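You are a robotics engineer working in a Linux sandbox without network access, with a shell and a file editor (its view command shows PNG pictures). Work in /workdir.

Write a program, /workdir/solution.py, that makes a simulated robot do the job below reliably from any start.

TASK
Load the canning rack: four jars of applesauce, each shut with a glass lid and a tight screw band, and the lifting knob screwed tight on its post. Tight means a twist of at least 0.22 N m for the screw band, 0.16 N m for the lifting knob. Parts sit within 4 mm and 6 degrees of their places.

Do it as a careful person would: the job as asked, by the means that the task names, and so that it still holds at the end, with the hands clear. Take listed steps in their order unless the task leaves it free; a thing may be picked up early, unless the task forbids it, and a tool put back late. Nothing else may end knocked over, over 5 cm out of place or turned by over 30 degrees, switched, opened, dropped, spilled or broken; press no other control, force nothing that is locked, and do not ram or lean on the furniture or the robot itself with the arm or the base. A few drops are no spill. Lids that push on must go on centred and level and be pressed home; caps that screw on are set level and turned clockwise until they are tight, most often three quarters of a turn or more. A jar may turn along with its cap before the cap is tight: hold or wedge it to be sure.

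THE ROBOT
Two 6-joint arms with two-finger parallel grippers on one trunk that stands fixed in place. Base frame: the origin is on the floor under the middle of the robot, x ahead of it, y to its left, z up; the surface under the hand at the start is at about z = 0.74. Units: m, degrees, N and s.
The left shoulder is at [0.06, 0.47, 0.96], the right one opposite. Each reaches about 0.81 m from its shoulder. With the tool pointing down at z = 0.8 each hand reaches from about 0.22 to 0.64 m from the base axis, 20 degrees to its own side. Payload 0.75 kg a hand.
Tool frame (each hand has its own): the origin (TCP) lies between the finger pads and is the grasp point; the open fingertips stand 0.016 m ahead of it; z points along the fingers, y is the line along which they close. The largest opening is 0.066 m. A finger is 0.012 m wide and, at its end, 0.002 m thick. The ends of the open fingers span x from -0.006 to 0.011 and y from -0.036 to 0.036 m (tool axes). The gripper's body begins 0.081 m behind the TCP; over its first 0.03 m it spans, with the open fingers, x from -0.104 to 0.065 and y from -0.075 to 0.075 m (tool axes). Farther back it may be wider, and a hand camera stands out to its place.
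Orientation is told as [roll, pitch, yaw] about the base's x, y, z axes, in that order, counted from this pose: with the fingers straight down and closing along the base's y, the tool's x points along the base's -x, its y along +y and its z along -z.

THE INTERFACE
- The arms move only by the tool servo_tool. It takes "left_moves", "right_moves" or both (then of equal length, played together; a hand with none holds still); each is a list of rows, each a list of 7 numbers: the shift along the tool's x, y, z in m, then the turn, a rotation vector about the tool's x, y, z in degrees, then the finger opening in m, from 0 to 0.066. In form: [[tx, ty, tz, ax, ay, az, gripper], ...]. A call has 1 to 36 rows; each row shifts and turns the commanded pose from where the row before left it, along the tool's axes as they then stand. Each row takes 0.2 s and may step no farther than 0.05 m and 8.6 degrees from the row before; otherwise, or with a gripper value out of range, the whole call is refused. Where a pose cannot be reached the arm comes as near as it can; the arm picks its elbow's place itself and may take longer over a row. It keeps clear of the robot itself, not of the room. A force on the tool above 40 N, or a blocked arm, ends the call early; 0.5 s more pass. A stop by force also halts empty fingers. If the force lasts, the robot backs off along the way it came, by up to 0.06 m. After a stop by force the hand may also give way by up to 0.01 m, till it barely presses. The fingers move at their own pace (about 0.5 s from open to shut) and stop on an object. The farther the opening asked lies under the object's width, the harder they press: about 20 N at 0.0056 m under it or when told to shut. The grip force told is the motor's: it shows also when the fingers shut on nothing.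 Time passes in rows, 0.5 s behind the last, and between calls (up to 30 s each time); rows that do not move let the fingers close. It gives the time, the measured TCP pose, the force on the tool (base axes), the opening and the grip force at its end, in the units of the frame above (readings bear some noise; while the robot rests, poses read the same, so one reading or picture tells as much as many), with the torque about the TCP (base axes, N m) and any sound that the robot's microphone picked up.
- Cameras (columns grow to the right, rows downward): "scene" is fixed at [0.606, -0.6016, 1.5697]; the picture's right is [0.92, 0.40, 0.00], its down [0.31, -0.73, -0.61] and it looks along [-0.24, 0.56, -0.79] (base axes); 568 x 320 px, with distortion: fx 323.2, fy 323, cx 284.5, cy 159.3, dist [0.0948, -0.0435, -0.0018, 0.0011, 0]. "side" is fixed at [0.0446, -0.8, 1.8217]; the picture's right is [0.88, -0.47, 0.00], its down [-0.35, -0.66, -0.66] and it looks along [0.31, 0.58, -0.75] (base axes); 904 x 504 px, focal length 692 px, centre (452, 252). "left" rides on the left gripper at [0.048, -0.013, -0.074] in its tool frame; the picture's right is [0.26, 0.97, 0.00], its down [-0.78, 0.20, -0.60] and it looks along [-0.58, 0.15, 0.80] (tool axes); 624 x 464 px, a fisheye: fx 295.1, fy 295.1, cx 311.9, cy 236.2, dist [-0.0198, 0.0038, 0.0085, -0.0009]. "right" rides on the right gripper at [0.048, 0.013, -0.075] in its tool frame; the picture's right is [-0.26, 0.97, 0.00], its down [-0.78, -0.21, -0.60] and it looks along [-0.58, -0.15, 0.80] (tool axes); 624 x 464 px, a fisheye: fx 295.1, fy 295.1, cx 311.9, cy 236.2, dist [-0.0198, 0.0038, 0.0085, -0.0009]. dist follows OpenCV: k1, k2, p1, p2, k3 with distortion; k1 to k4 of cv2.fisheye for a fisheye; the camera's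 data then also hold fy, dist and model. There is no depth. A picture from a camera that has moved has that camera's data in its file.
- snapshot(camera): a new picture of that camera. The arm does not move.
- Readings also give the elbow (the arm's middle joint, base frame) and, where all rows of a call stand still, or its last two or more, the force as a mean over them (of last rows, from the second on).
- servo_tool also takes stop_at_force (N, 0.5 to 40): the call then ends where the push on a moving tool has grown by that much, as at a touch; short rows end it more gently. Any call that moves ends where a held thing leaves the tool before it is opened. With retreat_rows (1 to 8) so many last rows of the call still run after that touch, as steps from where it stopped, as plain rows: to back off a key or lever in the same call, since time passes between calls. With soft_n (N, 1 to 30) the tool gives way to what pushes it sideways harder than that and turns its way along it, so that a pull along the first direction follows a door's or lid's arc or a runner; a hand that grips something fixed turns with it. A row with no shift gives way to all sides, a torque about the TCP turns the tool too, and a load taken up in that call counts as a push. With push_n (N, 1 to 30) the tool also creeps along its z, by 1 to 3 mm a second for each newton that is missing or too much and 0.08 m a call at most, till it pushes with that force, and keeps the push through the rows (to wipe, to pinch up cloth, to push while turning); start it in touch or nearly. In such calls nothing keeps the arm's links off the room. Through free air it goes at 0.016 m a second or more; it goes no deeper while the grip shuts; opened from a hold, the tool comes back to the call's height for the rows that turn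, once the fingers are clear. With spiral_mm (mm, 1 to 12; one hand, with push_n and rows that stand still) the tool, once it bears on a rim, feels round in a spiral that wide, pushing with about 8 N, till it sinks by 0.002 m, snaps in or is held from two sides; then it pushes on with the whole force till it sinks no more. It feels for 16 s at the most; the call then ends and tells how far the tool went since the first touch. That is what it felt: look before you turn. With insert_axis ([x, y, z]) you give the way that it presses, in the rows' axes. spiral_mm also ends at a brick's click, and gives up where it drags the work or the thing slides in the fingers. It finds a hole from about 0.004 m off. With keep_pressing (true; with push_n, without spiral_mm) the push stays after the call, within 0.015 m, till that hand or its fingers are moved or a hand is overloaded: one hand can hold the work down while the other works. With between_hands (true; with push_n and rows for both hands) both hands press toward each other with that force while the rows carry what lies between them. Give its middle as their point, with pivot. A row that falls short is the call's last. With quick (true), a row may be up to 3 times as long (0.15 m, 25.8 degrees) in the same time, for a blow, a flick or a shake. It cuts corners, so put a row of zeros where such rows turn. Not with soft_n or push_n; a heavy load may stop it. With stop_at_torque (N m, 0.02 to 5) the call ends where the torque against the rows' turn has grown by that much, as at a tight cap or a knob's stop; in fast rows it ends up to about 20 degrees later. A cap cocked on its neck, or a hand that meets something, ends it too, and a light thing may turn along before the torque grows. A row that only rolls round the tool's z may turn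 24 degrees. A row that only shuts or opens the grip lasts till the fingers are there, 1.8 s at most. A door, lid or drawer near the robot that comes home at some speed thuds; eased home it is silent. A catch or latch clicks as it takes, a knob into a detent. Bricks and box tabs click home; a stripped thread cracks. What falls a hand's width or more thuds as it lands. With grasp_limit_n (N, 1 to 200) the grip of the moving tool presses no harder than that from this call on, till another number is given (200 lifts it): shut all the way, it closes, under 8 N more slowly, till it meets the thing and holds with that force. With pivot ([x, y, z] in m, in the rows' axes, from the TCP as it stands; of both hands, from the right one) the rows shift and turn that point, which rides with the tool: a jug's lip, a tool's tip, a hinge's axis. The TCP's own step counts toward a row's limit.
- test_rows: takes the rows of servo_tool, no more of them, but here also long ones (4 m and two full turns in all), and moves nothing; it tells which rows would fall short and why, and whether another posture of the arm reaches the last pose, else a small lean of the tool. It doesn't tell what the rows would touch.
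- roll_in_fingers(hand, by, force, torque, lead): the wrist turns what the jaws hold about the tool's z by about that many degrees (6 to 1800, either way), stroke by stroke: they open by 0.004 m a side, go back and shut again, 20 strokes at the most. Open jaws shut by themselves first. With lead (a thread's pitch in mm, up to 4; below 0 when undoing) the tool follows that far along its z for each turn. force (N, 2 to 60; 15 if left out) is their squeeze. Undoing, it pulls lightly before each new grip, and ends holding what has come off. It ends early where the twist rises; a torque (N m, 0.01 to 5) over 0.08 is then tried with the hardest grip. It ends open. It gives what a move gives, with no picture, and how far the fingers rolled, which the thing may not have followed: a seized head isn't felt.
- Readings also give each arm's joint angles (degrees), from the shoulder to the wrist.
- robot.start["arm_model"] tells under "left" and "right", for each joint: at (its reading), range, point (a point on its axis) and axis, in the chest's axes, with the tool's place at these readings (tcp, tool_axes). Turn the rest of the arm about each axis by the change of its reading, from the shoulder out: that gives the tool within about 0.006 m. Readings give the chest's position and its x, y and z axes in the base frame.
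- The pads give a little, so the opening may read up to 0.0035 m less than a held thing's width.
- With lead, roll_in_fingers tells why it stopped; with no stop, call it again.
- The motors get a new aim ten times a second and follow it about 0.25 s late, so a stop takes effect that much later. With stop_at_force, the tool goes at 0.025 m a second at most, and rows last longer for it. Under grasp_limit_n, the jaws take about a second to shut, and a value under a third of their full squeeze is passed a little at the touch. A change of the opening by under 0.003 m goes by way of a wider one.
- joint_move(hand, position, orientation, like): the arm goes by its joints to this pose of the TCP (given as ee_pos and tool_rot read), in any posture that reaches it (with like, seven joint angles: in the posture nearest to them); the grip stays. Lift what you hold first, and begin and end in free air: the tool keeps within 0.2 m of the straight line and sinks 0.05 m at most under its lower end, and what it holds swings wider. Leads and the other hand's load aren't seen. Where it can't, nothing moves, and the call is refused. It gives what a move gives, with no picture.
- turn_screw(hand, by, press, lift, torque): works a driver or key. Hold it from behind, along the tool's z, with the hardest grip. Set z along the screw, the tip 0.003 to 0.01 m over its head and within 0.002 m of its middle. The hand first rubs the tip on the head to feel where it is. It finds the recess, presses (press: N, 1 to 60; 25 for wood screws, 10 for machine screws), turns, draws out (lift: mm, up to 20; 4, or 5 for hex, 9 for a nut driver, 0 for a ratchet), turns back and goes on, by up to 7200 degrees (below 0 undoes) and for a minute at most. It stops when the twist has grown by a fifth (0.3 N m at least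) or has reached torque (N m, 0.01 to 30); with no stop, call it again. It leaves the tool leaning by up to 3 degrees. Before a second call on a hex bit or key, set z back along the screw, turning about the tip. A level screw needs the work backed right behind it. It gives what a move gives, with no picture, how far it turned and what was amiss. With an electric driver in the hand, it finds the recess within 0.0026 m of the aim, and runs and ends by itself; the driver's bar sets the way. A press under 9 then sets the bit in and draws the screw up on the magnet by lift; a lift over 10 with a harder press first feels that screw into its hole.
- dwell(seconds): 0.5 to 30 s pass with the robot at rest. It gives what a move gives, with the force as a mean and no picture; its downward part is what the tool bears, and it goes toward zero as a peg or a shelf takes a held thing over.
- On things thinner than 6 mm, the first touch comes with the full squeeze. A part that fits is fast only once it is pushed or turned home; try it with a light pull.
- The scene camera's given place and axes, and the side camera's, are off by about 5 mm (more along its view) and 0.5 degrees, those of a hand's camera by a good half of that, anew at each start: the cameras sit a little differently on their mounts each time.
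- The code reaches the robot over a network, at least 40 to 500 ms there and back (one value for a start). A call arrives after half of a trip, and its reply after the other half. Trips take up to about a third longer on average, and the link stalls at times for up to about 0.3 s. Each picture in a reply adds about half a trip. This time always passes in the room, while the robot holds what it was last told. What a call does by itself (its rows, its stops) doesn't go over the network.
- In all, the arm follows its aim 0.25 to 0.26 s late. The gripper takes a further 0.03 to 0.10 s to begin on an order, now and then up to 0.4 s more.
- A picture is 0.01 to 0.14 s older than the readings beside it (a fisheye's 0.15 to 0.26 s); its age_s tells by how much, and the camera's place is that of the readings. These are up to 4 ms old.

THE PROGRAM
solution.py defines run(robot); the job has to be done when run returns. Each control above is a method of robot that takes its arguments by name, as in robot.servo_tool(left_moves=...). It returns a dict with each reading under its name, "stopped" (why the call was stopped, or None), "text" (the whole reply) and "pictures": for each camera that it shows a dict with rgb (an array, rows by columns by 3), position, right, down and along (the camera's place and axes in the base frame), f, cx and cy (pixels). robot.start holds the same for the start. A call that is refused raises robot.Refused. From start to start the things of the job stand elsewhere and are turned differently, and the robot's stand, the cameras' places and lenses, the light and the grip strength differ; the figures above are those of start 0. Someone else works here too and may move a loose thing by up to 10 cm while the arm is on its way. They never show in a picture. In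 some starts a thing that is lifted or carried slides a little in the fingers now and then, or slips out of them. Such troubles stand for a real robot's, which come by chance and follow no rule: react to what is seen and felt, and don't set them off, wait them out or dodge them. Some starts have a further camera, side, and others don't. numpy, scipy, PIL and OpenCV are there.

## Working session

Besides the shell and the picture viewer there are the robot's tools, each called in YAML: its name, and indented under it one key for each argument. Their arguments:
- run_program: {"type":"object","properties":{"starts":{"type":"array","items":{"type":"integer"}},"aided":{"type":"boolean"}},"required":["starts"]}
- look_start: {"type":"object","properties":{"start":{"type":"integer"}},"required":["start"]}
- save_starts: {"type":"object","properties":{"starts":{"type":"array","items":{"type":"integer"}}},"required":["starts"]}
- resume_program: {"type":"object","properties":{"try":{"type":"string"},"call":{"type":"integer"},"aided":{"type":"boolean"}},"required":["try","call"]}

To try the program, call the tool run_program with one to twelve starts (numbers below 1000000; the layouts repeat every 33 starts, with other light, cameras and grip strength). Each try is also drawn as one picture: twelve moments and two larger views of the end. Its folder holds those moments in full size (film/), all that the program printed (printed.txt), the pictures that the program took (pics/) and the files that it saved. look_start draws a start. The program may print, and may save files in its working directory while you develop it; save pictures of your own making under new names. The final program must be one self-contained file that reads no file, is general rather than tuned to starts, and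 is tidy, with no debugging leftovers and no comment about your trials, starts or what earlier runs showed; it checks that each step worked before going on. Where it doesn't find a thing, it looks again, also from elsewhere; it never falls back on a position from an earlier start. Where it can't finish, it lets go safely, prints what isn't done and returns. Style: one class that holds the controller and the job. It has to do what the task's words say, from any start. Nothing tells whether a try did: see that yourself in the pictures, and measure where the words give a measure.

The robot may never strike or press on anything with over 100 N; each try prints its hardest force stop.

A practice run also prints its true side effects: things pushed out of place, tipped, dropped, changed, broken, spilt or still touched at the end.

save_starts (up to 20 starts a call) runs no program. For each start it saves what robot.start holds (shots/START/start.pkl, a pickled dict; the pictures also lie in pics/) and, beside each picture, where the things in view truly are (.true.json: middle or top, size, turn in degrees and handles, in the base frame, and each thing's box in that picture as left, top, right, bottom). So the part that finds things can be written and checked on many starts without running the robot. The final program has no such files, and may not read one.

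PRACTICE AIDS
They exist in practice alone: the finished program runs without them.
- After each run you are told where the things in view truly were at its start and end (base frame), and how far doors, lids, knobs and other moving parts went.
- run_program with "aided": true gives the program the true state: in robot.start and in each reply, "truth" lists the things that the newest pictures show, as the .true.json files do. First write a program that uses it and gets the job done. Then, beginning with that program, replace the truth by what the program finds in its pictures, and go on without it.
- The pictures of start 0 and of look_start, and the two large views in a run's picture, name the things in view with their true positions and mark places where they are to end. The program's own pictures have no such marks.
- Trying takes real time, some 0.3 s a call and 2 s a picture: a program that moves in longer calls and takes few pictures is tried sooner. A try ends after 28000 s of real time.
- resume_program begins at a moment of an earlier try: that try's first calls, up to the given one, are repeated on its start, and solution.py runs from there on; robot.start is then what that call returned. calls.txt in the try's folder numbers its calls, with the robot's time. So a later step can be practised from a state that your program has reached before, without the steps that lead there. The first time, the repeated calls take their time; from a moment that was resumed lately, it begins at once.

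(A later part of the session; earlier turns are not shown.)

View /workdir/runs/002_start1/pics/000_side.png

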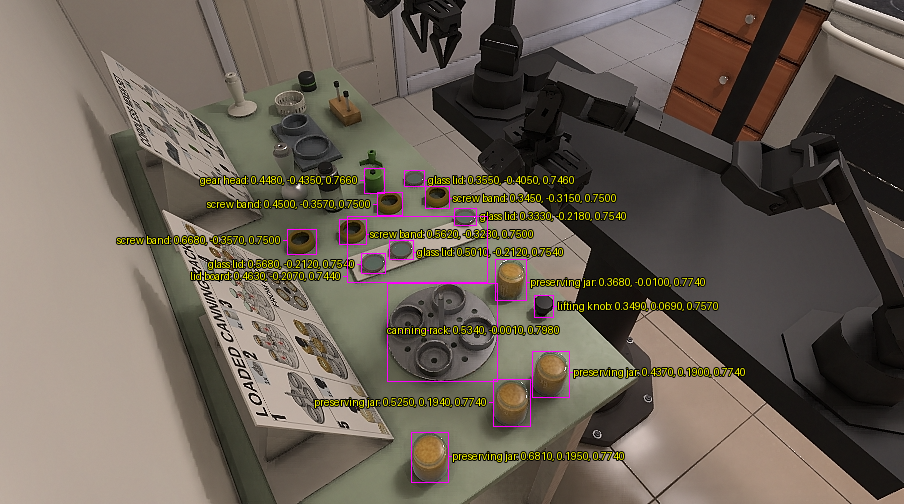

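```bash
cd /workdir; cat > common.py <<'E'
import json,glob,pickle,numpy as np,cv2
def truth(s):
    out=[]
    for f in sorted(glob.glob(f'shots/{s}/pics/*.true.json')):
        for t in json.load(open(f))['things']:
            if not any(o['name']==t['name'] and o['centre']==t['centre'] for o in out): out.append(t)
    return out
def start(s): return pickle.load(open(f'shots/{s}/start.pkl','rb'))
E
python3 -c "
from common import *
for s in range(33):
    d=start(s); T=truth(s)
    print('==',s,[(c,p['rgb'].shape[:2],np.round(p['position'],2).tolist(),p['f']) for c,p in d['pictures'].items() if c in('scene','side')], d['left_ee_pos'],d['right_ee_pos'])
    for n in sorted(set(t['name'] for t in T)):
        print('   ',n,[(t['centre'][0],t['centre'][1],t['centre'][2])+((t['yaw'],) if n in('canning rack','lid board') else ())+(('tilt',t['tilt']) if t['tilt'] else ()) for t in T if t['name']==n], [t['size'] for t in T if t['name']==n][0])
" | head -300
```

```text
== 0 [('scene', (320, 568), [0.61, -0.6, 1.57], 323.2), ('side', (504, 904), [0.04, -0.8, 1.82], 692.4)] [0.3447, 0.0816, 1.0064] [0.412, -0.2168, 1.0075]
    canning rack [(0.555, -0.006, 0.798, -89.0)] [0.208, 0.208, 0.117]
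    gear head [(0.448, -0.385, 0.766)] [0.044, 0.044, 0.052]
    glass lid [(0.356, -0.13, 0.754, 'tilt', 27), (0.361, -0.336, 0.746), (0.531, -0.169, 0.754), (0.625, -0.167, 0.754)] [0.048, 0.048, 0.013]
    lid board [(0.508, -0.167, 0.744, 90.0)] [0.07, 0.3, 0.008]
    lifting knob [(0.367, -0.038, 0.757)] [0.036, 0.036, 0.034]
    preserving jar [(0.496, 0.164, 0.774), (0.48, 0.255, 0.774), (0.593, 0.189, 0.774), (0.369, 0.179, 0.774)] [0.056, 0.056, 0.068]
    screw band [(0.323, -0.257, 0.75), (0.44, -0.27, 0.75), (0.529, -0.271, 0.75), (0.616, -0.288, 0.75)] [0.057, 0.057, 0.021]
== 1 [('scene', (320, 568), [0.24, -0.76, 1.55], 339.1), ('side', (504, 904), [0.81, 0.44, 1.55], 506.1)] [0.354, 0.0176, 1.0047] [0.3486, -0.311, 1.1059]
    canning rack [(0.534, -0.001, 0.798, -90.0)] [0.208, 0.208, 0.117]
    gear head [(0.448, -0.435, 0.766)] [0.044, 0.044, 0.052]
    glass lid [(0.355, -0.405, 0.746), (0.333, -0.218, 0.754), (0.501, -0.212, 0.754), (0.568, -0.212, 0.754)] [0.048, 0.048, 0.013]
    lid board [(0.463, -0.207, 0.744, 82.0)] [0.07, 0.3, 0.008]
    lifting knob [(0.349, 0.069, 0.757)] [0.036, 0.036, 0.034]
    preserving jar [(0.525, 0.194, 0.774), (0.368, -0.01, 0.774), (0.437, 0.19, 0.774), (0.681, 0.195, 0.774)] [0.056, 0.056, 0.068]
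    screw band [(0.345, -0.315, 0.75), (0.45, -0.357, 0.75), (0.668, -0.357, 0.75), (0.562, -0.323, 0.75)] [0.057, 0.057, 0.021]
== 2 [('scene', (320, 568), [0.17, -0.78, 1.48], 355.2), ('side', (504, 904), [0.29, 1.05, 1.56], 692.4)] [0.2832, 0.0652, 1.0724] [0.3178, -0.1555, 1.0595]
    canning rack [(0.523, -0.024, 0.798, -86.0)] [0.208, 0.208, 0.117]
    gear head [(0.398, -0.435, 0.766)] [0.044, 0.044, 0.052]
    glass lid [(0.323, -0.235, 0.754), (0.441, -0.243, 0.754), (0.503, -0.223, 0.754), (0.605, -0.27, 0.751, 'tilt', 16)] [0.048, 0.048, 0.013]
    lid board [(0.464, -0.223, 0.744, 90.0)] [0.07, 0.3, 0.008]
    lifting knob [(0.298, -0.011, 0.757)] [0.036, 0.036, 0.034]
    preserving jar [(0.436, 0.146, 0.774), (0.345, 0.229, 0.774), (0.346, 0.084, 0.774), (0.53, 0.161, 0.774)] [0.056, 0.056, 0.068]
    screw band [(0.304, -0.096, 0.75), (0.431, -0.338, 0.75), (0.303, -0.346, 0.75), (0.698, -0.291, 0.75)] [0.057, 0.057, 0.021]
== 3 [('scene', (320, 568), [-0.31, 0.83, 2.21], 422.2), ('side', (504, 904), [0.67, -0.81, 1.88], 692.4)] [0.3249, 0.1417, 1.007] [0.3498, -0.2293, 1.035]
    canning rack [(0.484, 0.056, 0.798, -97.0)] [0.208, 0.208, 0.117]
    gear head [(0.398, -0.335, 0.766)] [0.044, 0.044, 0.052]
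    glass lid [(0.296, -0.083, 0.751, 'tilt', 17), (0.32, 0.024, 0.746), (0.705, -0.237, 0.746), (0.575, -0.117, 0.754)] [0.048, 0.048, 0.013]
    lifting knob [(0.44, 0.222, 0.757)] [0.036, 0.036, 0.034]
    motor unit [(0.508, -0.33, 0.8)] [0.048, 0.048, 0.12]
    preserving jar [(0.429, 0.323, 0.774), (0.325, 0.277, 0.774), (0.531, 0.227, 0.774), (0.545, 0.327, 0.774)] [0.056, 0.056, 0.068]
    screw band [(0.336, -0.201, 0.75), (0.315, -0.322, 0.75), (0.431, -0.253, 0.75), (0.582, -0.228, 0.75)] [0.057, 0.057, 0.021]
== 4 [('scene', (320, 568), [0.82, -0.93, 1.92], 421.3), ('side', (504, 904), [-0.03, 0.73, 1.84], 692.4)] [0.2899, 0.0007, 1.0046] [0.328, -0.319, 1.0308]
    canning rack [(0.571, -0.089, 0.798, -101.0)] [0.208, 0.208, 0.117]
    gear head [(0.448, -0.485, 0.766)] [0.044, 0.044, 0.052]
    glass lid [(0.399, -0.013, 0.746), (0.531, -0.356, 0.746), (0.298, -0.211, 0.746), (0.379, -0.284, 0.754)] [0.048, 0.048, 0.013]
    lid board [(0.508, -0.267, 0.744, 90.0)] [0.07, 0.3, 0.008]
    lifting knob [(0.407, -0.134, 0.757)] [0.036, 0.036, 0.034]
    preserving jar [(0.451, 0.08, 0.774), (0.405, 0.16, 0.774), (0.654, 0.092, 0.774), (0.565, 0.127, 0.774)] [0.056, 0.056, 0.068]
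    screw band [(0.337, -0.417, 0.75), (0.426, -0.379, 0.75), (0.739, -0.426, 0.75), (0.723, -0.312, 0.75)] [0.057, 0.057, 0.021]
== 5 [('scene', (320, 568), [0.6, -0.59, 1.62], 303.4), ('side', (504, 904), [-0.15, -0.51, 1.98], 692.4)] [0.2718, 0.1016, 1.0678] [0.2901, -0.2039, 1.1322]
    canning rack [(0.475, 0.066, 0.798, -89.0)] [0.208, 0.208, 0.117]
    gear head [(0.398, -0.335, 0.766)] [0.044, 0.044, 0.052]
    glass lid [(0.296, -0.072, 0.748, 'tilt', 5), (0.3, -0.209, 0.746), (0.412, -0.113, 0.754), (0.587, -0.146, 0.754)] [0.048, 0.048, 0.013]
    lifting knob [(0.317, 0.14, 0.757)] [0.036, 0.036, 0.034]
    motor unit [(0.508, -0.33, 0.8)] [0.048, 0.048, 0.12]
    preserving jar [(0.29, 0.061, 0.774), (0.314, 0.232, 0.774), (0.48, 0.248, 0.774), (0.585, 0.313, 0.774)] [0.056, 0.056, 0.068]
    screw band [(0.32, -0.322, 0.75), (0.386, -0.229, 0.75), (0.489, -0.212, 0.75), (0.674, -0.25, 0.75)] [0.057, 0.057, 0.021]
== 6 [('scene', (320, 568), [0.21, -0.72, 1.49], 377.6), ('side', (504, 904), [0.6, 0.64, 1.49], 590.6)] [0.2777, 0.0842, 1.0645] [0.2991, -0.189, 1.1212]
    canning rack [(0.523, 0.019, 0.798, -92.0)] [0.208, 0.208, 0.117]
    gear head [(0.448, -0.385, 0.766)] [0.044, 0.044, 0.052]
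    glass lid [(0.367, 0.01, 0.746), (0.42, -0.2, 0.754), (0.344, -0.069, 0.746), (0.569, -0.192, 0.754)] [0.048, 0.048, 0.013]
    lid board [(0.535, -0.175, 0.744, 96.0)] [0.07, 0.3, 0.008]
    lifting knob [(0.34, 0.131, 0.757)] [0.036, 0.036, 0.034]
    preserving jar [(0.33, 0.23, 0.774), (0.473, 0.182, 0.774), (0.557, 0.179, 0.774), (0.644, 0.211, 0.774)] [0.056, 0.056, 0.068]
    screw band [(0.376, -0.293, 0.75), (0.638, -0.311, 0.75), (0.463, -0.287, 0.75), (0.552, -0.303, 0.75)] [0.057, 0.057, 0.021]
== 7 [('scene', (320, 568), [0.32, 0.44, 1.66], 387.1), ('side', (504, 904), [-0.16, 0.72, 2.24], 692.4)] [0.3444, 0.0833, 1.04] [0.3672, -0.2567, 1.065]
    canning rack [(0.606, -0.051, 0.798, -89.0)] [0.208, 0.208, 0.117]
    gear head [(0.498, -0.435, 0.766)] [0.044, 0.044, 0.052]
    glass lid [(0.371, -0.284, 0.746), (0.604, -0.23, 0.754), (0.423, -0.049, 0.746), (0.713, -0.238, 0.753, 'tilt', 23)] [0.048, 0.048, 0.013]
    lid board [(0.558, -0.217, 0.744, 90.0)] [0.07, 0.3, 0.008]
    lifting knob [(0.454, 0.105, 0.757)] [0.036, 0.036, 0.034]
    preserving jar [(0.578, 0.127, 0.774), (0.455, 0.204, 0.774), (0.706, 0.206, 0.774), (0.59, 0.212, 0.774)] [0.056, 0.056, 0.068]
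    screw band [(0.386, -0.426, 0.75), (0.489, -0.336, 0.75), (0.581, -0.334, 0.75), (0.685, -0.346, 0.75)] [0.057, 0.057, 0.021]
== 8 [('scene', (320, 568), [0.7, 0.69, 1.51], 422.2), ('side', (504, 904), [-0.14, -1.0, 2.22], 692.4)] [0.3325, 0.1218, 1.0069] [0.4038, -0.2728, 1.0276]
    canning rack [(0.479, 0.051, 0.798, -86.0)] [0.208, 0.208, 0.117]
    gear head [(0.398, -0.335, 0.766)] [0.044, 0.044, 0.052]
    glass lid [(0.413, -0.16, 0.752, 'tilt', 20), (0.32, -0.024, 0.746), (0.327, -0.157, 0.753, 'tilt', 24), (0.531, -0.107, 0.754)] [0.048, 0.048, 0.013]
    lifting knob [(0.427, 0.215, 0.757)] [0.036, 0.036, 0.034]
    motor unit [(0.508, -0.33, 0.8)] [0.048, 0.048, 0.12]
    preserving jar [(0.298, 0.071, 0.774), (0.319, 0.278, 0.774), (0.519, 0.249, 0.774), (0.405, 0.299, 0.774)] [0.056, 0.056, 0.068]
    screw band [(0.284, -0.245, 0.75), (0.38, -0.243, 0.75), (0.457, -0.259, 0.75), (0.65, -0.292, 0.75)] [0.057, 0.057, 0.021]
== 9 [('scene', (320, 568), [0.1, -0.78, 1.96], 422.2), ('side', (504, 904), [-0.5, -0.93, 2.06], 692.4)] [0.3477, 0.0663, 1.0061] [0.356, -0.2657, 1.0477]
    canning rack [(0.508, 0.006, 0.798, -89.0)] [0.208, 0.208, 0.117]
    gear head [(0.448, -0.385, 0.766)] [0.044, 0.044, 0.052]
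    glass lid [(0.334, -0.19, 0.752, 'tilt', 21), (0.32, -0.085, 0.746), (0.729, -0.297, 0.746), (0.646, -0.176, 0.753, 'tilt', 24)] [0.048, 0.048, 0.013]
    lifting knob [(0.413, 0.188, 0.757)] [0.036, 0.036, 0.034]
    motor unit [(0.558, -0.38, 0.8)] [0.048, 0.048, 0.12]
    preserving jar [(0.494, 0.188, 0.774), (0.343, 0.316, 0.774), (0.338, 0.008, 0.774), (0.588, 0.193, 0.774)] [0.056, 0.056, 0.068]
    screw band [(0.319, -0.314, 0.75), (0.413, -0.291, 0.75), (0.531, -0.287, 0.75), (0.615, -0.26, 0.75)] [0.057, 0.057, 0.021]
== 10 [('scene', (320, 568), [0.32, 0.84, 1.43], 367.0), ('side', (504, 904), [0.15, -0.96, 1.62], 692.4)] [0.3152, 0.1615, 1.0346] [0.3326, -0.1214, 1.0271]
    canning rack [(0.54, 0.099, 0.798, -86.0)] [0.208, 0.208, 0.117]
    gear head [(0.448, -0.285, 0.766)] [0.044, 0.044, 0.052]
    glass lid [(0.34, 0.005, 0.746), (0.335, -0.265, 0.746), (0.367, 0.095, 0.746), (0.625, -0.067, 0.754)] [0.048, 0.048, 0.013]
    lid board [(0.508, -0.067, 0.744, 90.0)] [0.07, 0.3, 0.008]
    lifting knob [(0.343, 0.186, 0.757)] [0.036, 0.036, 0.034]
    preserving jar [(0.376, 0.29, 0.774), (0.387, 0.399, 0.774), (0.637, 0.33, 0.774), (0.536, 0.263, 0.774)] [0.056, 0.056, 0.068]
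    screw band [(0.362, -0.185, 0.75), (0.452, -0.191, 0.75), (0.547, -0.203, 0.75), (0.636, -0.239, 0.75)] [0.057, 0.057, 0.021]
== 11 [('scene', (320, 568), [0.25, 0.73, 1.54], 380.4), ('side', (504, 904), [0.72, -0.46, 1.68], 502.3)] [0.3447, 0.0791, 1.0063] [0.3755, -0.2628, 1.0776]
    canning rack [(0.501, 0.059, 0.798, -77.0)] [0.208, 0.208, 0.117]
    gear head [(0.398, -0.335, 0.766)] [0.044, 0.044, 0.052]
    glass lid [(0.301, -0.109, 0.752, 'tilt', 21), (0.577, -0.219, 0.746), (0.32, -0.3, 0.746), (0.374, -0.116, 0.754)] [0.048, 0.048, 0.013]
    lifting knob [(0.519, 0.228, 0.757)] [0.036, 0.036, 0.034]
    motor unit [(0.508, -0.33, 0.8)] [0.048, 0.048, 0.12]
    preserving jar [(0.444, 0.242, 0.774), (0.441, 0.327, 0.774), (0.317, 0.239, 0.774), (0.59, 0.26, 0.774)] [0.056, 0.056, 0.068]
    screw band [(0.32, -0.201, 0.75), (0.294, 0.095, 0.75), (0.469, -0.209, 0.75), (0.683, -0.259, 0.75)] [0.057, 0.057, 0.021]
== 12 [('scene', (320, 568), [0.77, -0.61, 1.66], 278.4), ('side', (504, 904), [-0.28, -0.98, 2.2], 692.4)] [0.3456, 0.0787, 1.0051] [0.4154, -0.3313, 1.0302]
    canning rack [(0.516, 0.031, 0.798, -85.0)] [0.208, 0.208, 0.117]
    gear head [(0.448, -0.385, 0.766)] [0.044, 0.044, 0.052]
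    glass lid [(0.364, -0.241, 0.746), (0.469, -0.167, 0.754), (0.547, -0.167, 0.754), (0.625, -0.167, 0.754)] [0.048, 0.048, 0.013]
    lifting knob [(0.333, -0.083, 0.757)] [0.036, 0.036, 0.034]
    motor unit [(0.558, -0.38, 0.8)] [0.048, 0.048, 0.12]
    preserving jar [(0.317, 0.091, 0.774), (0.415, 0.248, 0.774), (0.556, 0.212, 0.774), (0.593, 0.288, 0.774)] [0.056, 0.056, 0.068]
    screw band [(0.339, -0.351, 0.75), (0.453, -0.268, 0.75), (0.591, -0.25, 0.75), (0.733, -0.346, 0.75)] [0.057, 0.057, 0.021]
== 13 [('scene', (320, 568), [0.66, -0.74, 1.5], 322.5), ('side', (504, 904), [-0.56, -0.98, 1.95], 692.4)] [0.2832, 0.0619, 1.0606] [0.3747, -0.2653, 1.0656]
    canning rack [(0.451, -0.038, 0.798, -90.0)] [0.208, 0.208, 0.117]
    glass lid [(0.297, -0.118, 0.746), (0.31, -0.248, 0.754), (0.687, -0.297, 0.746), (0.524, -0.24, 0.754)] [0.048, 0.048, 0.013]
    lid board [(0.437, -0.232, 0.744, 89.0)] [0.07, 0.3, 0.008]
    lifting knob [(0.288, 0.05, 0.757)] [0.036, 0.036, 0.034]
    motor unit [(0.508, -0.43, 0.8)] [0.048, 0.048, 0.12]
    preserving jar [(0.373, 0.125, 0.774), (0.341, 0.215, 0.774), (0.511, 0.125, 0.774), (0.517, 0.221, 0.774)] [0.056, 0.056, 0.068]
    screw band [(0.319, -0.358, 0.75), (0.401, -0.341, 0.75), (0.485, -0.343, 0.75), (0.593, -0.325, 0.75)] [0.057, 0.057, 0.021]
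== 14 [('scene', (320, 568), [0.22, 0.79, 1.43], 394.1), ('side', (504, 904), [0.6, -0.76, 1.43], 550.9)] [0.334, 0.1179, 1.0064] [0.3644, -0.2064, 1.048]
    canning rack [(0.54, 0.05, 0.798, -95.0)] [0.208, 0.208, 0.117]
    gear head [(0.448, -0.335, 0.766)] [0.044, 0.044, 0.052]
    glass lid [(0.383, -0.118, 0.754), (0.494, -0.125, 0.754), (0.339, 0.052, 0.746), (0.383, -0.213, 0.746)] [0.048, 0.048, 0.013]
    lifting knob [(0.652, 0.3, 0.757)] [0.036, 0.036, 0.034]
    motor unit [(0.558, -0.33, 0.8)] [0.048, 0.048, 0.12]
    preserving jar [(0.375, 0.243, 0.774), (0.414, 0.335, 0.774), (0.645, 0.218, 0.774), (0.544, 0.258, 0.774)] [0.056, 0.056, 0.068]
    screw band [(0.346, -0.298, 0.75), (0.455, -0.217, 0.75), (0.539, -0.241, 0.75), (0.7, -0.248, 0.75)] [0.057, 0.057, 0.021]
== 15 [('scene', (320, 568), [0.21, -0.64, 1.61], 381.6), ('side', (504, 904), [-0.36, -0.91, 2.15], 692.4)] [0.2615, 0.1256, 1.0844] [0.2626, -0.1226, 1.0807]
    canning rack [(0.516, 0.09, 0.798, -91.0)] [0.208, 0.208, 0.117]
    gear head [(0.448, -0.285, 0.766)] [0.044, 0.044, 0.052]
    glass lid [(0.352, 0.02, 0.746), (0.659, -0.084, 0.753, 'tilt', 22), (0.538, -0.12, 0.752, 'tilt', 18), (0.704, -0.17, 0.746)] [0.048, 0.048, 0.013]
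    lid board [(0.504, -0.075, 0.744, 90.0)] [0.07, 0.3, 0.008]
    lifting knob [(0.357, 0.108, 0.757)] [0.036, 0.036, 0.034]
    preserving jar [(0.529, 0.283, 0.774), (0.355, 0.317, 0.774), (0.341, 0.209, 0.774), (0.642, 0.303, 0.774)] [0.056, 0.056, 0.068]
    screw band [(0.334, -0.26, 0.75), (0.427, -0.156, 0.75), (0.569, -0.203, 0.75), (0.729, -0.274, 0.75)] [0.057, 0.057, 0.021]
== 16 [('scene', (320, 568), [-0.1, -1.0, 2.19], 422.2), ('side', (504, 904), [0.69, 0.6, 1.46], 574.6)] [0.3507, 0.051, 1.0313] [0.4418, -0.3271, 1.0274]
    canning rack [(0.488, 0.01, 0.798, -86.0)] [0.208, 0.208, 0.117]
    gear head [(0.398, -0.385, 0.766)] [0.044, 0.044, 0.052]
    glass lid [(0.316, -0.26, 0.746), (0.316, -0.046, 0.746), (0.408, -0.19, 0.754), (0.536, -0.189, 0.754)] [0.048, 0.048, 0.013]
    lifting knob [(0.315, 0.18, 0.757)] [0.036, 0.036, 0.034]
    motor unit [(0.508, -0.38, 0.8)] [0.048, 0.048, 0.12]
    preserving jar [(0.452, 0.176, 0.774), (0.318, 0.067, 0.774), (0.602, 0.228, 0.774), (0.436, 0.261, 0.774)] [0.056, 0.056, 0.068]
    screw band [(0.322, -0.347, 0.75), (0.415, -0.304, 0.75), (0.503, -0.261, 0.75), (0.642, -0.262, 0.75)] [0.057, 0.057, 0.021]
== 17 [('scene', (320, 568), [0.63, 0.56, 1.52], 330.1), ('side', (504, 904), [-0.84, -1.22, 2.31], 692.4)] [0.2855, 0.053, 1.0417] [0.4162, -0.3932, 1.0822]
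    canning rack [(0.495, -0.049, 0.798, -89.0)] [0.208, 0.208, 0.117]
    gear head [(0.398, -0.435, 0.766)] [0.044, 0.044, 0.052]
    glass lid [(0.409, -0.308, 0.746), (0.292, -0.169, 0.753, 'tilt', 24), (0.404, -0.206, 0.754), (0.556, -0.206, 0.754)] [0.048, 0.048, 0.013]
    lifting knob [(0.43, 0.119, 0.757)] [0.036, 0.036, 0.034]
    motor unit [(0.508, -0.43, 0.8)] [0.048, 0.048, 0.12]
    preserving jar [(0.439, 0.205, 0.774), (0.321, 0.19, 0.774), (0.536, 0.121, 0.774), (0.618, 0.213, 0.774)] [0.056, 0.056, 0.068]
    screw band [(0.282, -0.362, 0.75), (0.307, 0.034, 0.75), (0.527, -0.337, 0.75), (0.624, -0.305, 0.75)] [0.057, 0.057, 0.021]
== 18 [('scene', (320, 568), [0.24, -0.72, 1.59], 360.3), ('side', (504, 904), [0.75, 0.45, 1.59], 594.1)] [0.345, 0.0785, 1.0055] [0.2814, -0.2156, 1.125]
    canning rack [(0.471, -0.042, 0.798, -91.0)] [0.208, 0.208, 0.117]
    gear head [(0.398, -0.435, 0.766)] [0.044, 0.044, 0.052]
    glass lid [(0.311, -0.129, 0.746), (0.311, -0.386, 0.746), (0.497, -0.217, 0.754), (0.595, -0.212, 0.754)] [0.048, 0.048, 0.013]
    lid board [(0.458, -0.217, 0.744, 90.0)] [0.07, 0.3, 0.008]
    lifting knob [(0.294, -0.009, 0.757)] [0.036, 0.036, 0.034]
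    preserving jar [(0.362, 0.12, 0.774), (0.325, 0.218, 0.774), (0.472, 0.118, 0.774), (0.473, 0.206, 0.774)] [0.056, 0.056, 0.068]
    screw band [(0.296, -0.303, 0.75), (0.398, -0.323, 0.75), (0.56, -0.301, 0.75), (0.675, -0.311, 0.75)] [0.057, 0.057, 0.021]
== 19 [('scene', (320, 568), [0.11, -0.68, 1.52], 363.0), ('side', (504, 904), [-0.1, -1.23, 1.98], 692.4)] [0.334, 0.119, 1.0069] [0.3067, -0.178, 1.0654]
    canning rack [(0.486, 0.048, 0.798, -88.0)] [0.208, 0.208, 0.117]
    gear head [(0.398, -0.335, 0.766)] [0.044, 0.044, 0.052]
    glass lid [(0.612, -0.151, 0.753, 'tilt', 26), (0.421, -0.133, 0.754), (0.338, -0.124, 0.754), (0.313, 0.025, 0.746)] [0.048, 0.048, 0.013]
    lid board [(0.458, -0.117, 0.744, 90.0)] [0.07, 0.3, 0.008]
    lifting knob [(0.583, 0.328, 0.757)] [0.036, 0.036, 0.034]
    preserving jar [(0.324, 0.279, 0.774), (0.325, 0.153, 0.774), (0.594, 0.252, 0.774), (0.487, 0.268, 0.774)] [0.056, 0.056, 0.068]
    screw band [(0.301, -0.296, 0.75), (0.328, -0.213, 0.75), (0.454, -0.216, 0.75), (0.681, -0.254, 0.75)] [0.057, 0.057, 0.021]
== 20 [('scene', (320, 568), [0.12, 0.83, 1.43], 422.2), ('side', (504, 904), [-0.09, 1.44, 1.81], 692.4)] [0.3328, 0.1229, 1.0505] [0.3296, -0.1297, 1.0395]
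    canning rack [(0.471, 0.059, 0.798, -90.0)] [0.208, 0.208, 0.117]
    gear head [(0.398, -0.335, 0.766)] [0.044, 0.044, 0.052]
    glass lid [(0.271, -0.057, 0.746), (0.426, -0.14, 0.754), (0.497, -0.117, 0.754), (0.32, 0.093, 0.746)] [0.048, 0.048, 0.013]
    lid board [(0.458, -0.117, 0.744, 90.0)] [0.07, 0.3, 0.008]
    lifting knob [(0.419, 0.207, 0.757)] [0.036, 0.036, 0.034]
    preserving jar [(0.432, 0.304, 0.774), (0.323, 0.301, 0.774), (0.516, 0.255, 0.774), (0.578, 0.334, 0.774)] [0.056, 0.056, 0.068]
    screw band [(0.285, -0.214, 0.75), (0.399, -0.224, 0.75), (0.493, -0.233, 0.75), (0.716, -0.246, 0.75)] [0.057, 0.057, 0.021]
== 21 [('scene', (320, 568), [0.25, 0.71, 1.49], 371.8), ('side', (504, 904), [0.59, -0.81, 1.49], 591.8)] [0.3482, 0.0641, 1.0051] [0.2764, -0.2217, 1.1327]
    canning rack [(0.559, 0.005, 0.798, -90.0)] [0.208, 0.208, 0.117]
    gear head [(0.448, -0.385, 0.766)] [0.044, 0.044, 0.052]
    glass lid [(0.404, -0.157, 0.754), (0.553, -0.17, 0.754), (0.306, -0.131, 0.746), (0.755, -0.298, 0.746)] [0.048, 0.048, 0.013]
    lid board [(0.521, -0.159, 0.744, 89.0)] [0.07, 0.3, 0.008]
    lifting knob [(0.439, 0.27, 0.757)] [0.036, 0.036, 0.034]
    preserving jar [(0.462, 0.19, 0.774), (0.349, 0.136, 0.774), (0.623, 0.192, 0.774), (0.62, 0.28, 0.774)] [0.056, 0.056, 0.068]
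    screw band [(0.362, -0.26, 0.75), (0.298, 0.052, 0.75), (0.361, -0.377, 0.75), (0.661, -0.305, 0.75)] [0.057, 0.057, 0.021]
== 22 [('scene', (320, 568), [0.04, -0.84, 1.93], 422.2), ('side', (504, 904), [0.67, 0.46, 1.67], 584.4)] [0.3541, 0.0216, 1.0265] [0.3245, -0.2643, 1.048]
    canning rack [(0.501, -0.053, 0.798, -85.0)] [0.208, 0.208, 0.117]
    gear head [(0.398, -0.435, 0.766)] [0.044, 0.044, 0.052]
    glass lid [(0.29, -0.168, 0.746), (0.303, -0.065, 0.746), (0.44, -0.255, 0.754), (0.605, -0.23, 0.754)] [0.048, 0.048, 0.013]
    lid board [(0.462, -0.232, 0.744, 89.0)] [0.07, 0.3, 0.008]
    lifting knob [(0.29, 0.013, 0.757)] [0.036, 0.036, 0.034]
    preserving jar [(0.467, 0.13, 0.774), (0.294, 0.099, 0.774), (0.578, 0.132, 0.774), (0.354, 0.185, 0.774)] [0.056, 0.056, 0.068]
    screw band [(0.318, -0.344, 0.75), (0.413, -0.351, 0.75), (0.724, -0.328, 0.75), (0.566, -0.353, 0.75)] [0.057, 0.057, 0.021]
== 23 [('scene', (320, 568), [0.07, -0.73, 1.38], 422.2), ('side', (504, 904), [0.12, 0.73, 1.38], 627.4)] [0.3467, 0.0709, 1.0057] [0.354, -0.2816, 1.0941]
    canning rack [(0.514, 0.023, 0.798, -106.0)] [0.208, 0.208, 0.117]
    gear head [(0.448, -0.385, 0.766)] [0.044, 0.044, 0.052]
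    glass lid [(0.341, 0.006, 0.746), (0.519, -0.176, 0.754), (0.38, -0.178, 0.754), (0.62, -0.167, 0.754)] [0.048, 0.048, 0.013]
    lifting knob [(0.319, 0.086, 0.757)] [0.036, 0.036, 0.034]
    motor unit [(0.558, -0.38, 0.8)] [0.048, 0.048, 0.12]
    preserving jar [(0.347, 0.279, 0.774), (0.328, 0.178, 0.774), (0.576, 0.254, 0.774), (0.485, 0.237, 0.774)] [0.056, 0.056, 0.068]
    screw band [(0.369, -0.276, 0.75), (0.456, -0.261, 0.75), (0.564, -0.3, 0.75), (0.677, -0.258, 0.75)] [0.057, 0.057, 0.021]
== 24 [('scene', (320, 568), [0.77, 0.43, 1.6], 341.0), ('side', (504, 904), [-0.29, 0.96, 2.03], 692.4)] [0.348, 0.0662, 1.0058] [0.4129, -0.3433, 1.0677]
    canning rack [(0.467, -0.043, 0.798, -90.0)] [0.208, 0.208, 0.117]
    gear head [(0.398, -0.435, 0.766)] [0.044, 0.044, 0.052]
    glass lid [(0.409, -0.277, 0.746), (0.308, -0.011, 0.746), (0.297, -0.114, 0.746), (0.589, -0.439, 0.746)] [0.048, 0.048, 0.013]
    lifting knob [(0.292, 0.085, 0.757)] [0.036, 0.036, 0.034]
    motor unit [(0.508, -0.43, 0.8)] [0.048, 0.048, 0.12]
    preserving jar [(0.443, 0.117, 0.774), (0.322, 0.193, 0.774), (0.583, 0.116, 0.774), (0.469, 0.216, 0.774)] [0.056, 0.056, 0.068]
    screw band [(0.31, -0.362, 0.75), (0.41, -0.36, 0.75), (0.522, -0.309, 0.75), (0.727, -0.322, 0.75)] [0.057, 0.057, 0.021]
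== 25 [('scene', (320, 568), [0.18, 1.02, 1.66], 422.2), ('side', (504, 904), [0.33, -0.79, 1.47], 669.9)] [0.3495, 0.0559, 1.0053] [0.316, -0.1593, 1.0405]
    canning rack [(0.518, -0.002, 0.798, -86.0)] [0.208, 0.208, 0.117]
    gear head [(0.448, -0.385, 0.766)] [0.044, 0.044, 0.052]
    glass lid [(0.321, -0.163, 0.746), (0.731, -0.31, 0.746), (0.547, -0.167, 0.754), (0.645, -0.163, 0.754)] [0.048, 0.048, 0.013]
    lid board [(0.508, -0.167, 0.744, 90.0)] [0.07, 0.3, 0.008]
    lifting knob [(0.343, 0.151, 0.757)] [0.036, 0.036, 0.034]
    preserving jar [(0.49, 0.168, 0.774), (0.379, 0.24, 0.774), (0.59, 0.183, 0.774), (0.587, 0.269, 0.774)] [0.056, 0.056, 0.068]
    screw band [(0.437, -0.272, 0.75), (0.35, 0.019, 0.75), (0.528, -0.278, 0.75), (0.609, -0.25, 0.75)] [0.057, 0.057, 0.021]
== 26 [('scene', (320, 568), [0.42, 0.67, 1.58], 369.4), ('side', (504, 904), [-0.07, -1.12, 2.16], 692.4)] [0.2793, 0.0774, 1.0794] [0.351, -0.2273, 1.0495]
    canning rack [(0.535, 0.006, 0.798, -90.0)] [0.208, 0.208, 0.117]
    gear head [(0.448, -0.385, 0.766)] [0.044, 0.044, 0.052]
    glass lid [(0.363, 0.082, 0.746), (0.702, -0.334, 0.746), (0.617, -0.169, 0.754), (0.351, -0.186, 0.754)] [0.048, 0.048, 0.013]
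    lid board [(0.499, -0.162, 0.744, 93.0)] [0.07, 0.3, 0.008]
    lifting knob [(0.394, -0.079, 0.757)] [0.036, 0.036, 0.034]
    preserving jar [(0.492, 0.299, 0.774), (0.404, 0.213, 0.774), (0.564, 0.168, 0.774), (0.598, 0.267, 0.774)] [0.056, 0.056, 0.068]
    screw band [(0.338, -0.272, 0.75), (0.438, -0.268, 0.75), (0.606, -0.283, 0.75), (0.36, -0.361, 0.75)] [0.057, 0.057, 0.021]
== 27 [('scene', (320, 568), [0.2, -0.99, 1.71], 422.2), ('side', (504, 904), [0.49, 0.82, 1.5], 664.8)] [0.3248, 0.1416, 1.0475] [0.3088, -0.1739, 1.0556]
    canning rack [(0.498, 0.116, 0.798, -91.0)] [0.208, 0.208, 0.117]
    gear head [(0.398, -0.285, 0.766)] [0.044, 0.044, 0.052]
    glass lid [(0.396, -0.154, 0.746), (0.299, 0.029, 0.746), (0.657, -0.254, 0.746), (0.39, -0.072, 0.754)] [0.048, 0.048, 0.013]
    lifting knob [(0.313, 0.227, 0.757)] [0.036, 0.036, 0.034]
    motor unit [(0.508, -0.28, 0.8)] [0.048, 0.048, 0.12]
    preserving jar [(0.457, 0.274, 0.774), (0.321, 0.336, 0.774), (0.428, 0.365, 0.774), (0.574, 0.313, 0.774)] [0.056, 0.056, 0.068]
    screw band [(0.3, -0.209, 0.75), (0.296, 0.144, 0.75), (0.48, -0.17, 0.75), (0.616, -0.182, 0.75)] [0.057, 0.057, 0.021]
== 28 [('scene', (320, 568), [0.26, 0.74, 1.43], 422.2), ('side', (504, 904), [-0.24, -0.88, 2.28], 692.4)] [0.3513, 0.0435, 1.0055] [0.3831, -0.2226, 1.0071]
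    canning rack [(0.49, 0.013, 0.798, -86.0)] [0.208, 0.208, 0.117]
    glass lid [(0.314, -0.093, 0.746), (0.409, -0.172, 0.754), (0.497, -0.167, 0.754), (0.57, -0.199, 0.754)] [0.048, 0.048, 0.013]
    lid board [(0.458, -0.167, 0.744, 90.0)] [0.07, 0.3, 0.008]
    lifting knob [(0.287, 0.001, 0.757)] [0.036, 0.036, 0.034]
    motor unit [(0.508, -0.38, 0.8)] [0.048, 0.048, 0.12]
    preserving jar [(0.332, 0.089, 0.774), (0.317, 0.188, 0.774), (0.58, 0.238, 0.774), (0.429, 0.186, 0.774)] [0.056, 0.056, 0.068]
    screw band [(0.304, -0.324, 0.75), (0.411, -0.291, 0.75), (0.527, -0.285, 0.75), (0.651, -0.332, 0.75)] [0.057, 0.057, 0.021]
== 29 [('scene', (320, 568), [0.28, -0.85, 1.45], 335.2), ('side', (504, 904), [-0.24, 0.67, 1.73], 692.4)] [0.3537, 0.0158, 1.004] [0.3396, -0.2447, 1.0819]
    canning rack [(0.511, -0.029, 0.798, -81.0)] [0.208, 0.208, 0.117]
    gear head [(0.398, -0.435, 0.766)] [0.044, 0.044, 0.052]
    glass lid [(0.287, -0.213, 0.754), (0.393, -0.299, 0.746), (0.667, -0.329, 0.746), (0.544, -0.235, 0.754)] [0.048, 0.048, 0.013]
    lid board [(0.404, -0.21, 0.744, 91.0)] [0.07, 0.3, 0.008]
    lifting knob [(0.316, 0.097, 0.757)] [0.036, 0.036, 0.034]
    preserving jar [(0.598, 0.196, 0.774), (0.292, 0.216, 0.774), (0.387, 0.193, 0.774), (0.486, 0.19, 0.774)] [0.056, 0.056, 0.068]
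    screw band [(0.287, -0.3, 0.75), (0.496, -0.354, 0.75), (0.32, -0.418, 0.75), (0.584, -0.377, 0.75)] [0.057, 0.057, 0.021]
== 30 [('scene', (320, 568), [0.1, -0.75, 1.44], 364.3), ('side', (504, 904), [0.16, 0.61, 1.5], 682.5)] [0.2892, 0.0286, 1.0506] [0.2919, -0.2011, 1.1358]
    canning rack [(0.469, -0.047, 0.798, -91.0)] [0.208, 0.208, 0.117]
    gear head [(0.398, -0.435, 0.766)] [0.044, 0.044, 0.052]
    glass lid [(0.35, -0.223, 0.754), (0.415, -0.209, 0.754), (0.493, -0.21, 0.754), (0.598, -0.211, 0.754)] [0.048, 0.048, 0.013]
    lid board [(0.454, -0.21, 0.744, 89.0)] [0.07, 0.3, 0.008]
    lifting knob [(0.281, -0.122, 0.757)] [0.036, 0.036, 0.034]
    preserving jar [(0.422, 0.118, 0.774), (0.307, 0.147, 0.774), (0.595, 0.131, 0.774), (0.445, 0.215, 0.774)] [0.056, 0.056, 0.068]
    screw band [(0.319, -0.338, 0.75), (0.408, -0.326, 0.75), (0.49, -0.32, 0.75), (0.721, -0.243, 0.75)] [0.057, 0.057, 0.021]
== 31 [('scene', (320, 568), [0.69, -0.67, 1.49], 318.2), ('side', (504, 904), [-0.42, 1.54, 2.23], 692.4)] [0.3454, 0.0776, 1.0056] [0.315, -0.1623, 1.0923]
    canning rack [(0.485, 0.042, 0.798, -88.0)] [0.208, 0.208, 0.117]
    gear head [(0.398, -0.335, 0.766)] [0.044, 0.044, 0.052]
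    glass lid [(0.327, 0.027, 0.746), (0.311, -0.134, 0.754), (0.497, -0.117, 0.754), (0.6, -0.159, 0.752, 'tilt', 21)] [0.048, 0.048, 0.013]
    lid board [(0.458, -0.117, 0.744, 90.0)] [0.07, 0.3, 0.008]
    lifting knob [(0.28, 0.234, 0.757)] [0.036, 0.036, 0.034]
    preserving jar [(0.479, 0.233, 0.774), (0.351, 0.27, 0.774), (0.597, 0.232, 0.774), (0.325, 0.123, 0.774)] [0.056, 0.056, 0.068]
    screw band [(0.304, -0.291, 0.75), (0.323, -0.204, 0.75), (0.488, -0.227, 0.75), (0.627, -0.27, 0.75)] [0.057, 0.057, 0.021]
== 32 [('scene', (320, 568), [0.28, 0.71, 1.43], 393.4), ('side', (504, 904), [0.09, -0.72, 1.43], 578.7)] [0.3485, 0.0629, 1.0057] [0.3523, -0.2255, 1.0543]
    canning rack [(0.584, 0.002, 0.798, -87.0)] [0.208, 0.208, 0.117]
    gear head [(0.498, -0.385, 0.766)] [0.044, 0.044, 0.052]
    glass lid [(0.389, -0.166, 0.751, 'tilt', 15), (0.559, -0.159, 0.754), (0.49, -0.279, 0.746), (0.67, -0.158, 0.754)] [0.048, 0.048, 0.013]
    lid board [(0.553, -0.16, 0.744, 91.0)] [0.07, 0.3, 0.008]
    lifting knob [(0.406, 0.069, 0.757)] [0.036, 0.036, 0.034]
    preserving jar [(0.509, 0.198, 0.774), (0.426, 0.259, 0.774), (0.661, 0.173, 0.774), (0.586, 0.277, 0.774)] [0.056, 0.056, 0.068]
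    screw band [(0.41, -0.354, 0.75), (0.391, -0.012, 0.75), (0.761, -0.296, 0.75), (0.658, -0.29, 0.75)] [0.057, 0.057, 0.021]
```

```bash
cd /workdir; mkdir -p v; python3 -c "
from common import *
def up(im,k): return cv2.resize(im,None,fx=k,fy=k,interpolation=cv2.INTER_CUBIC)
d=start(0)
im=d['pictures']['side']['rgb'][:,:,::-1]
cv2.imwrite('v/a.png',up(im[40:300,490:750],4))
d=start(1)
im=d['pictures']['side']['rgb'][:,:,::-1]
cv2.imwrite('v/b.png',up(im[150:500,260:620],3))
"
```

```text
(no output)
```

View /workdir/v/a.png

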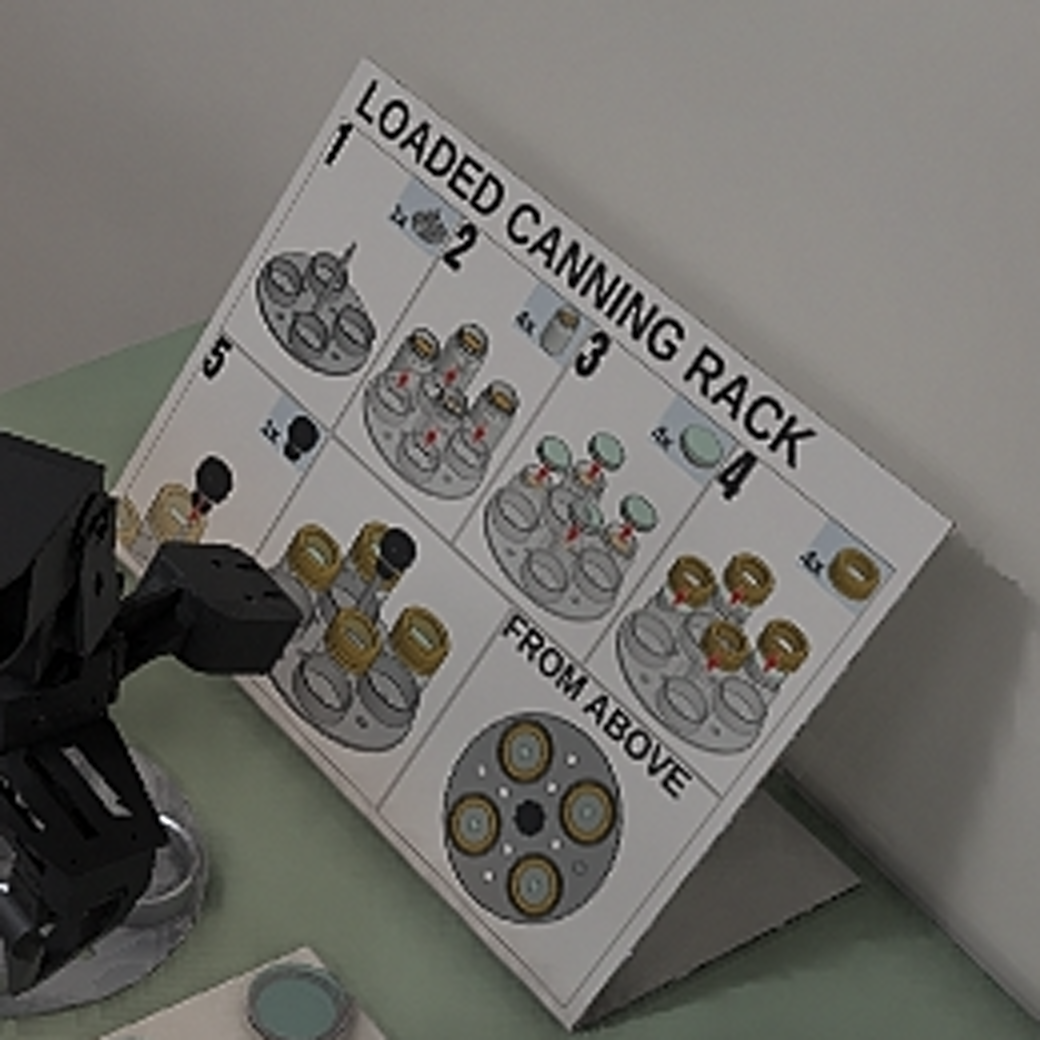

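View /workdir/v/b.png

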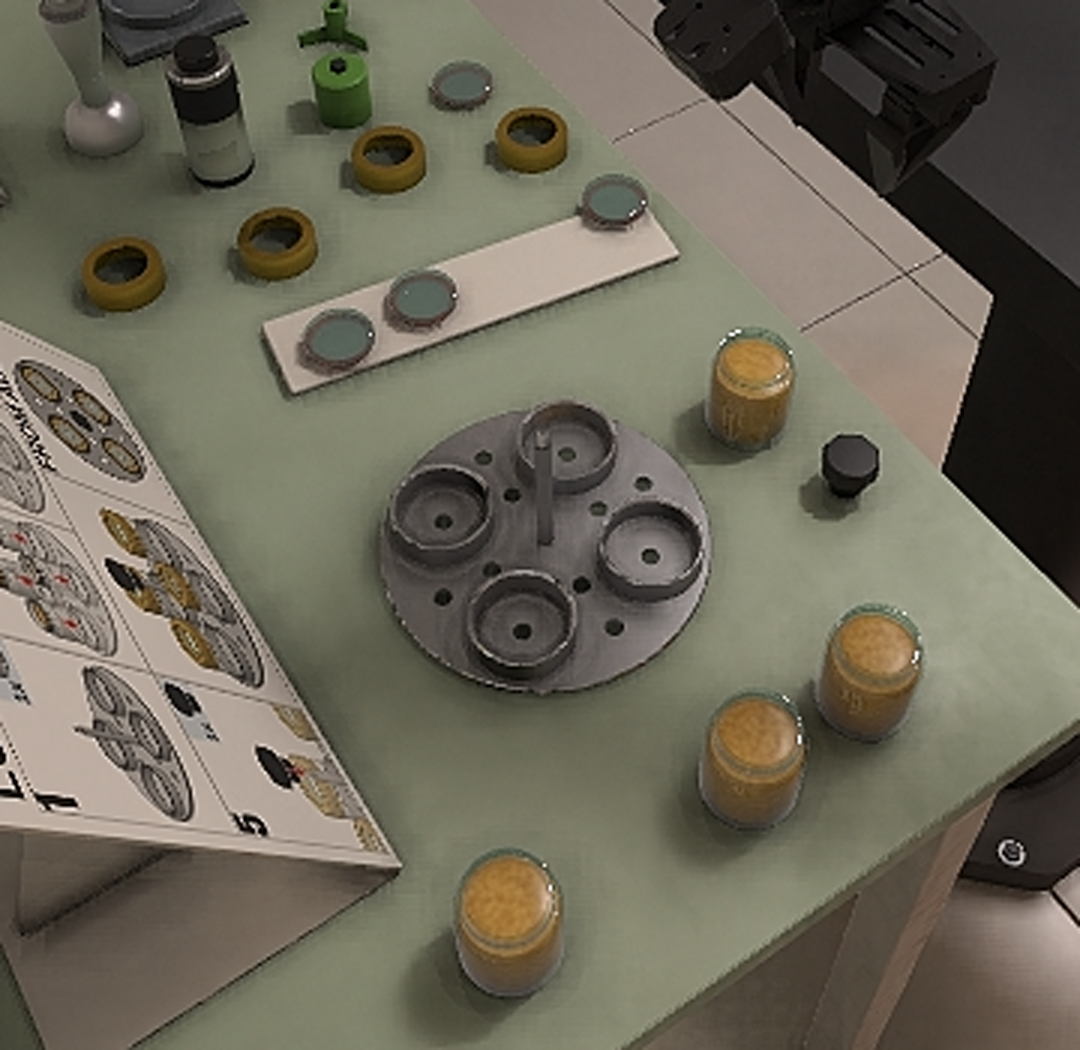

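```bash
cd /workdir; python3 -c "
from common import *
ims=[]
for s in range(33):
    d=start(s); im=d['pictures']['scene']['rgb'][:,:,::-1].copy(); cv2.putText(im,str(s),(5,20),0,0.7,(0,255,255),2); ims.append(im)
for k in range(3):
    x=ims[k*12:(k+1)*12]
    while len(x)<12: x.append(np.zeros_like(ims[0]))
    cv2.imwrite(f'v/sc{k}.png',np.vstack([np.hstack(x[i*3:i*3+3]) for i in range(4)]))
"
```

```text
(no output)
```

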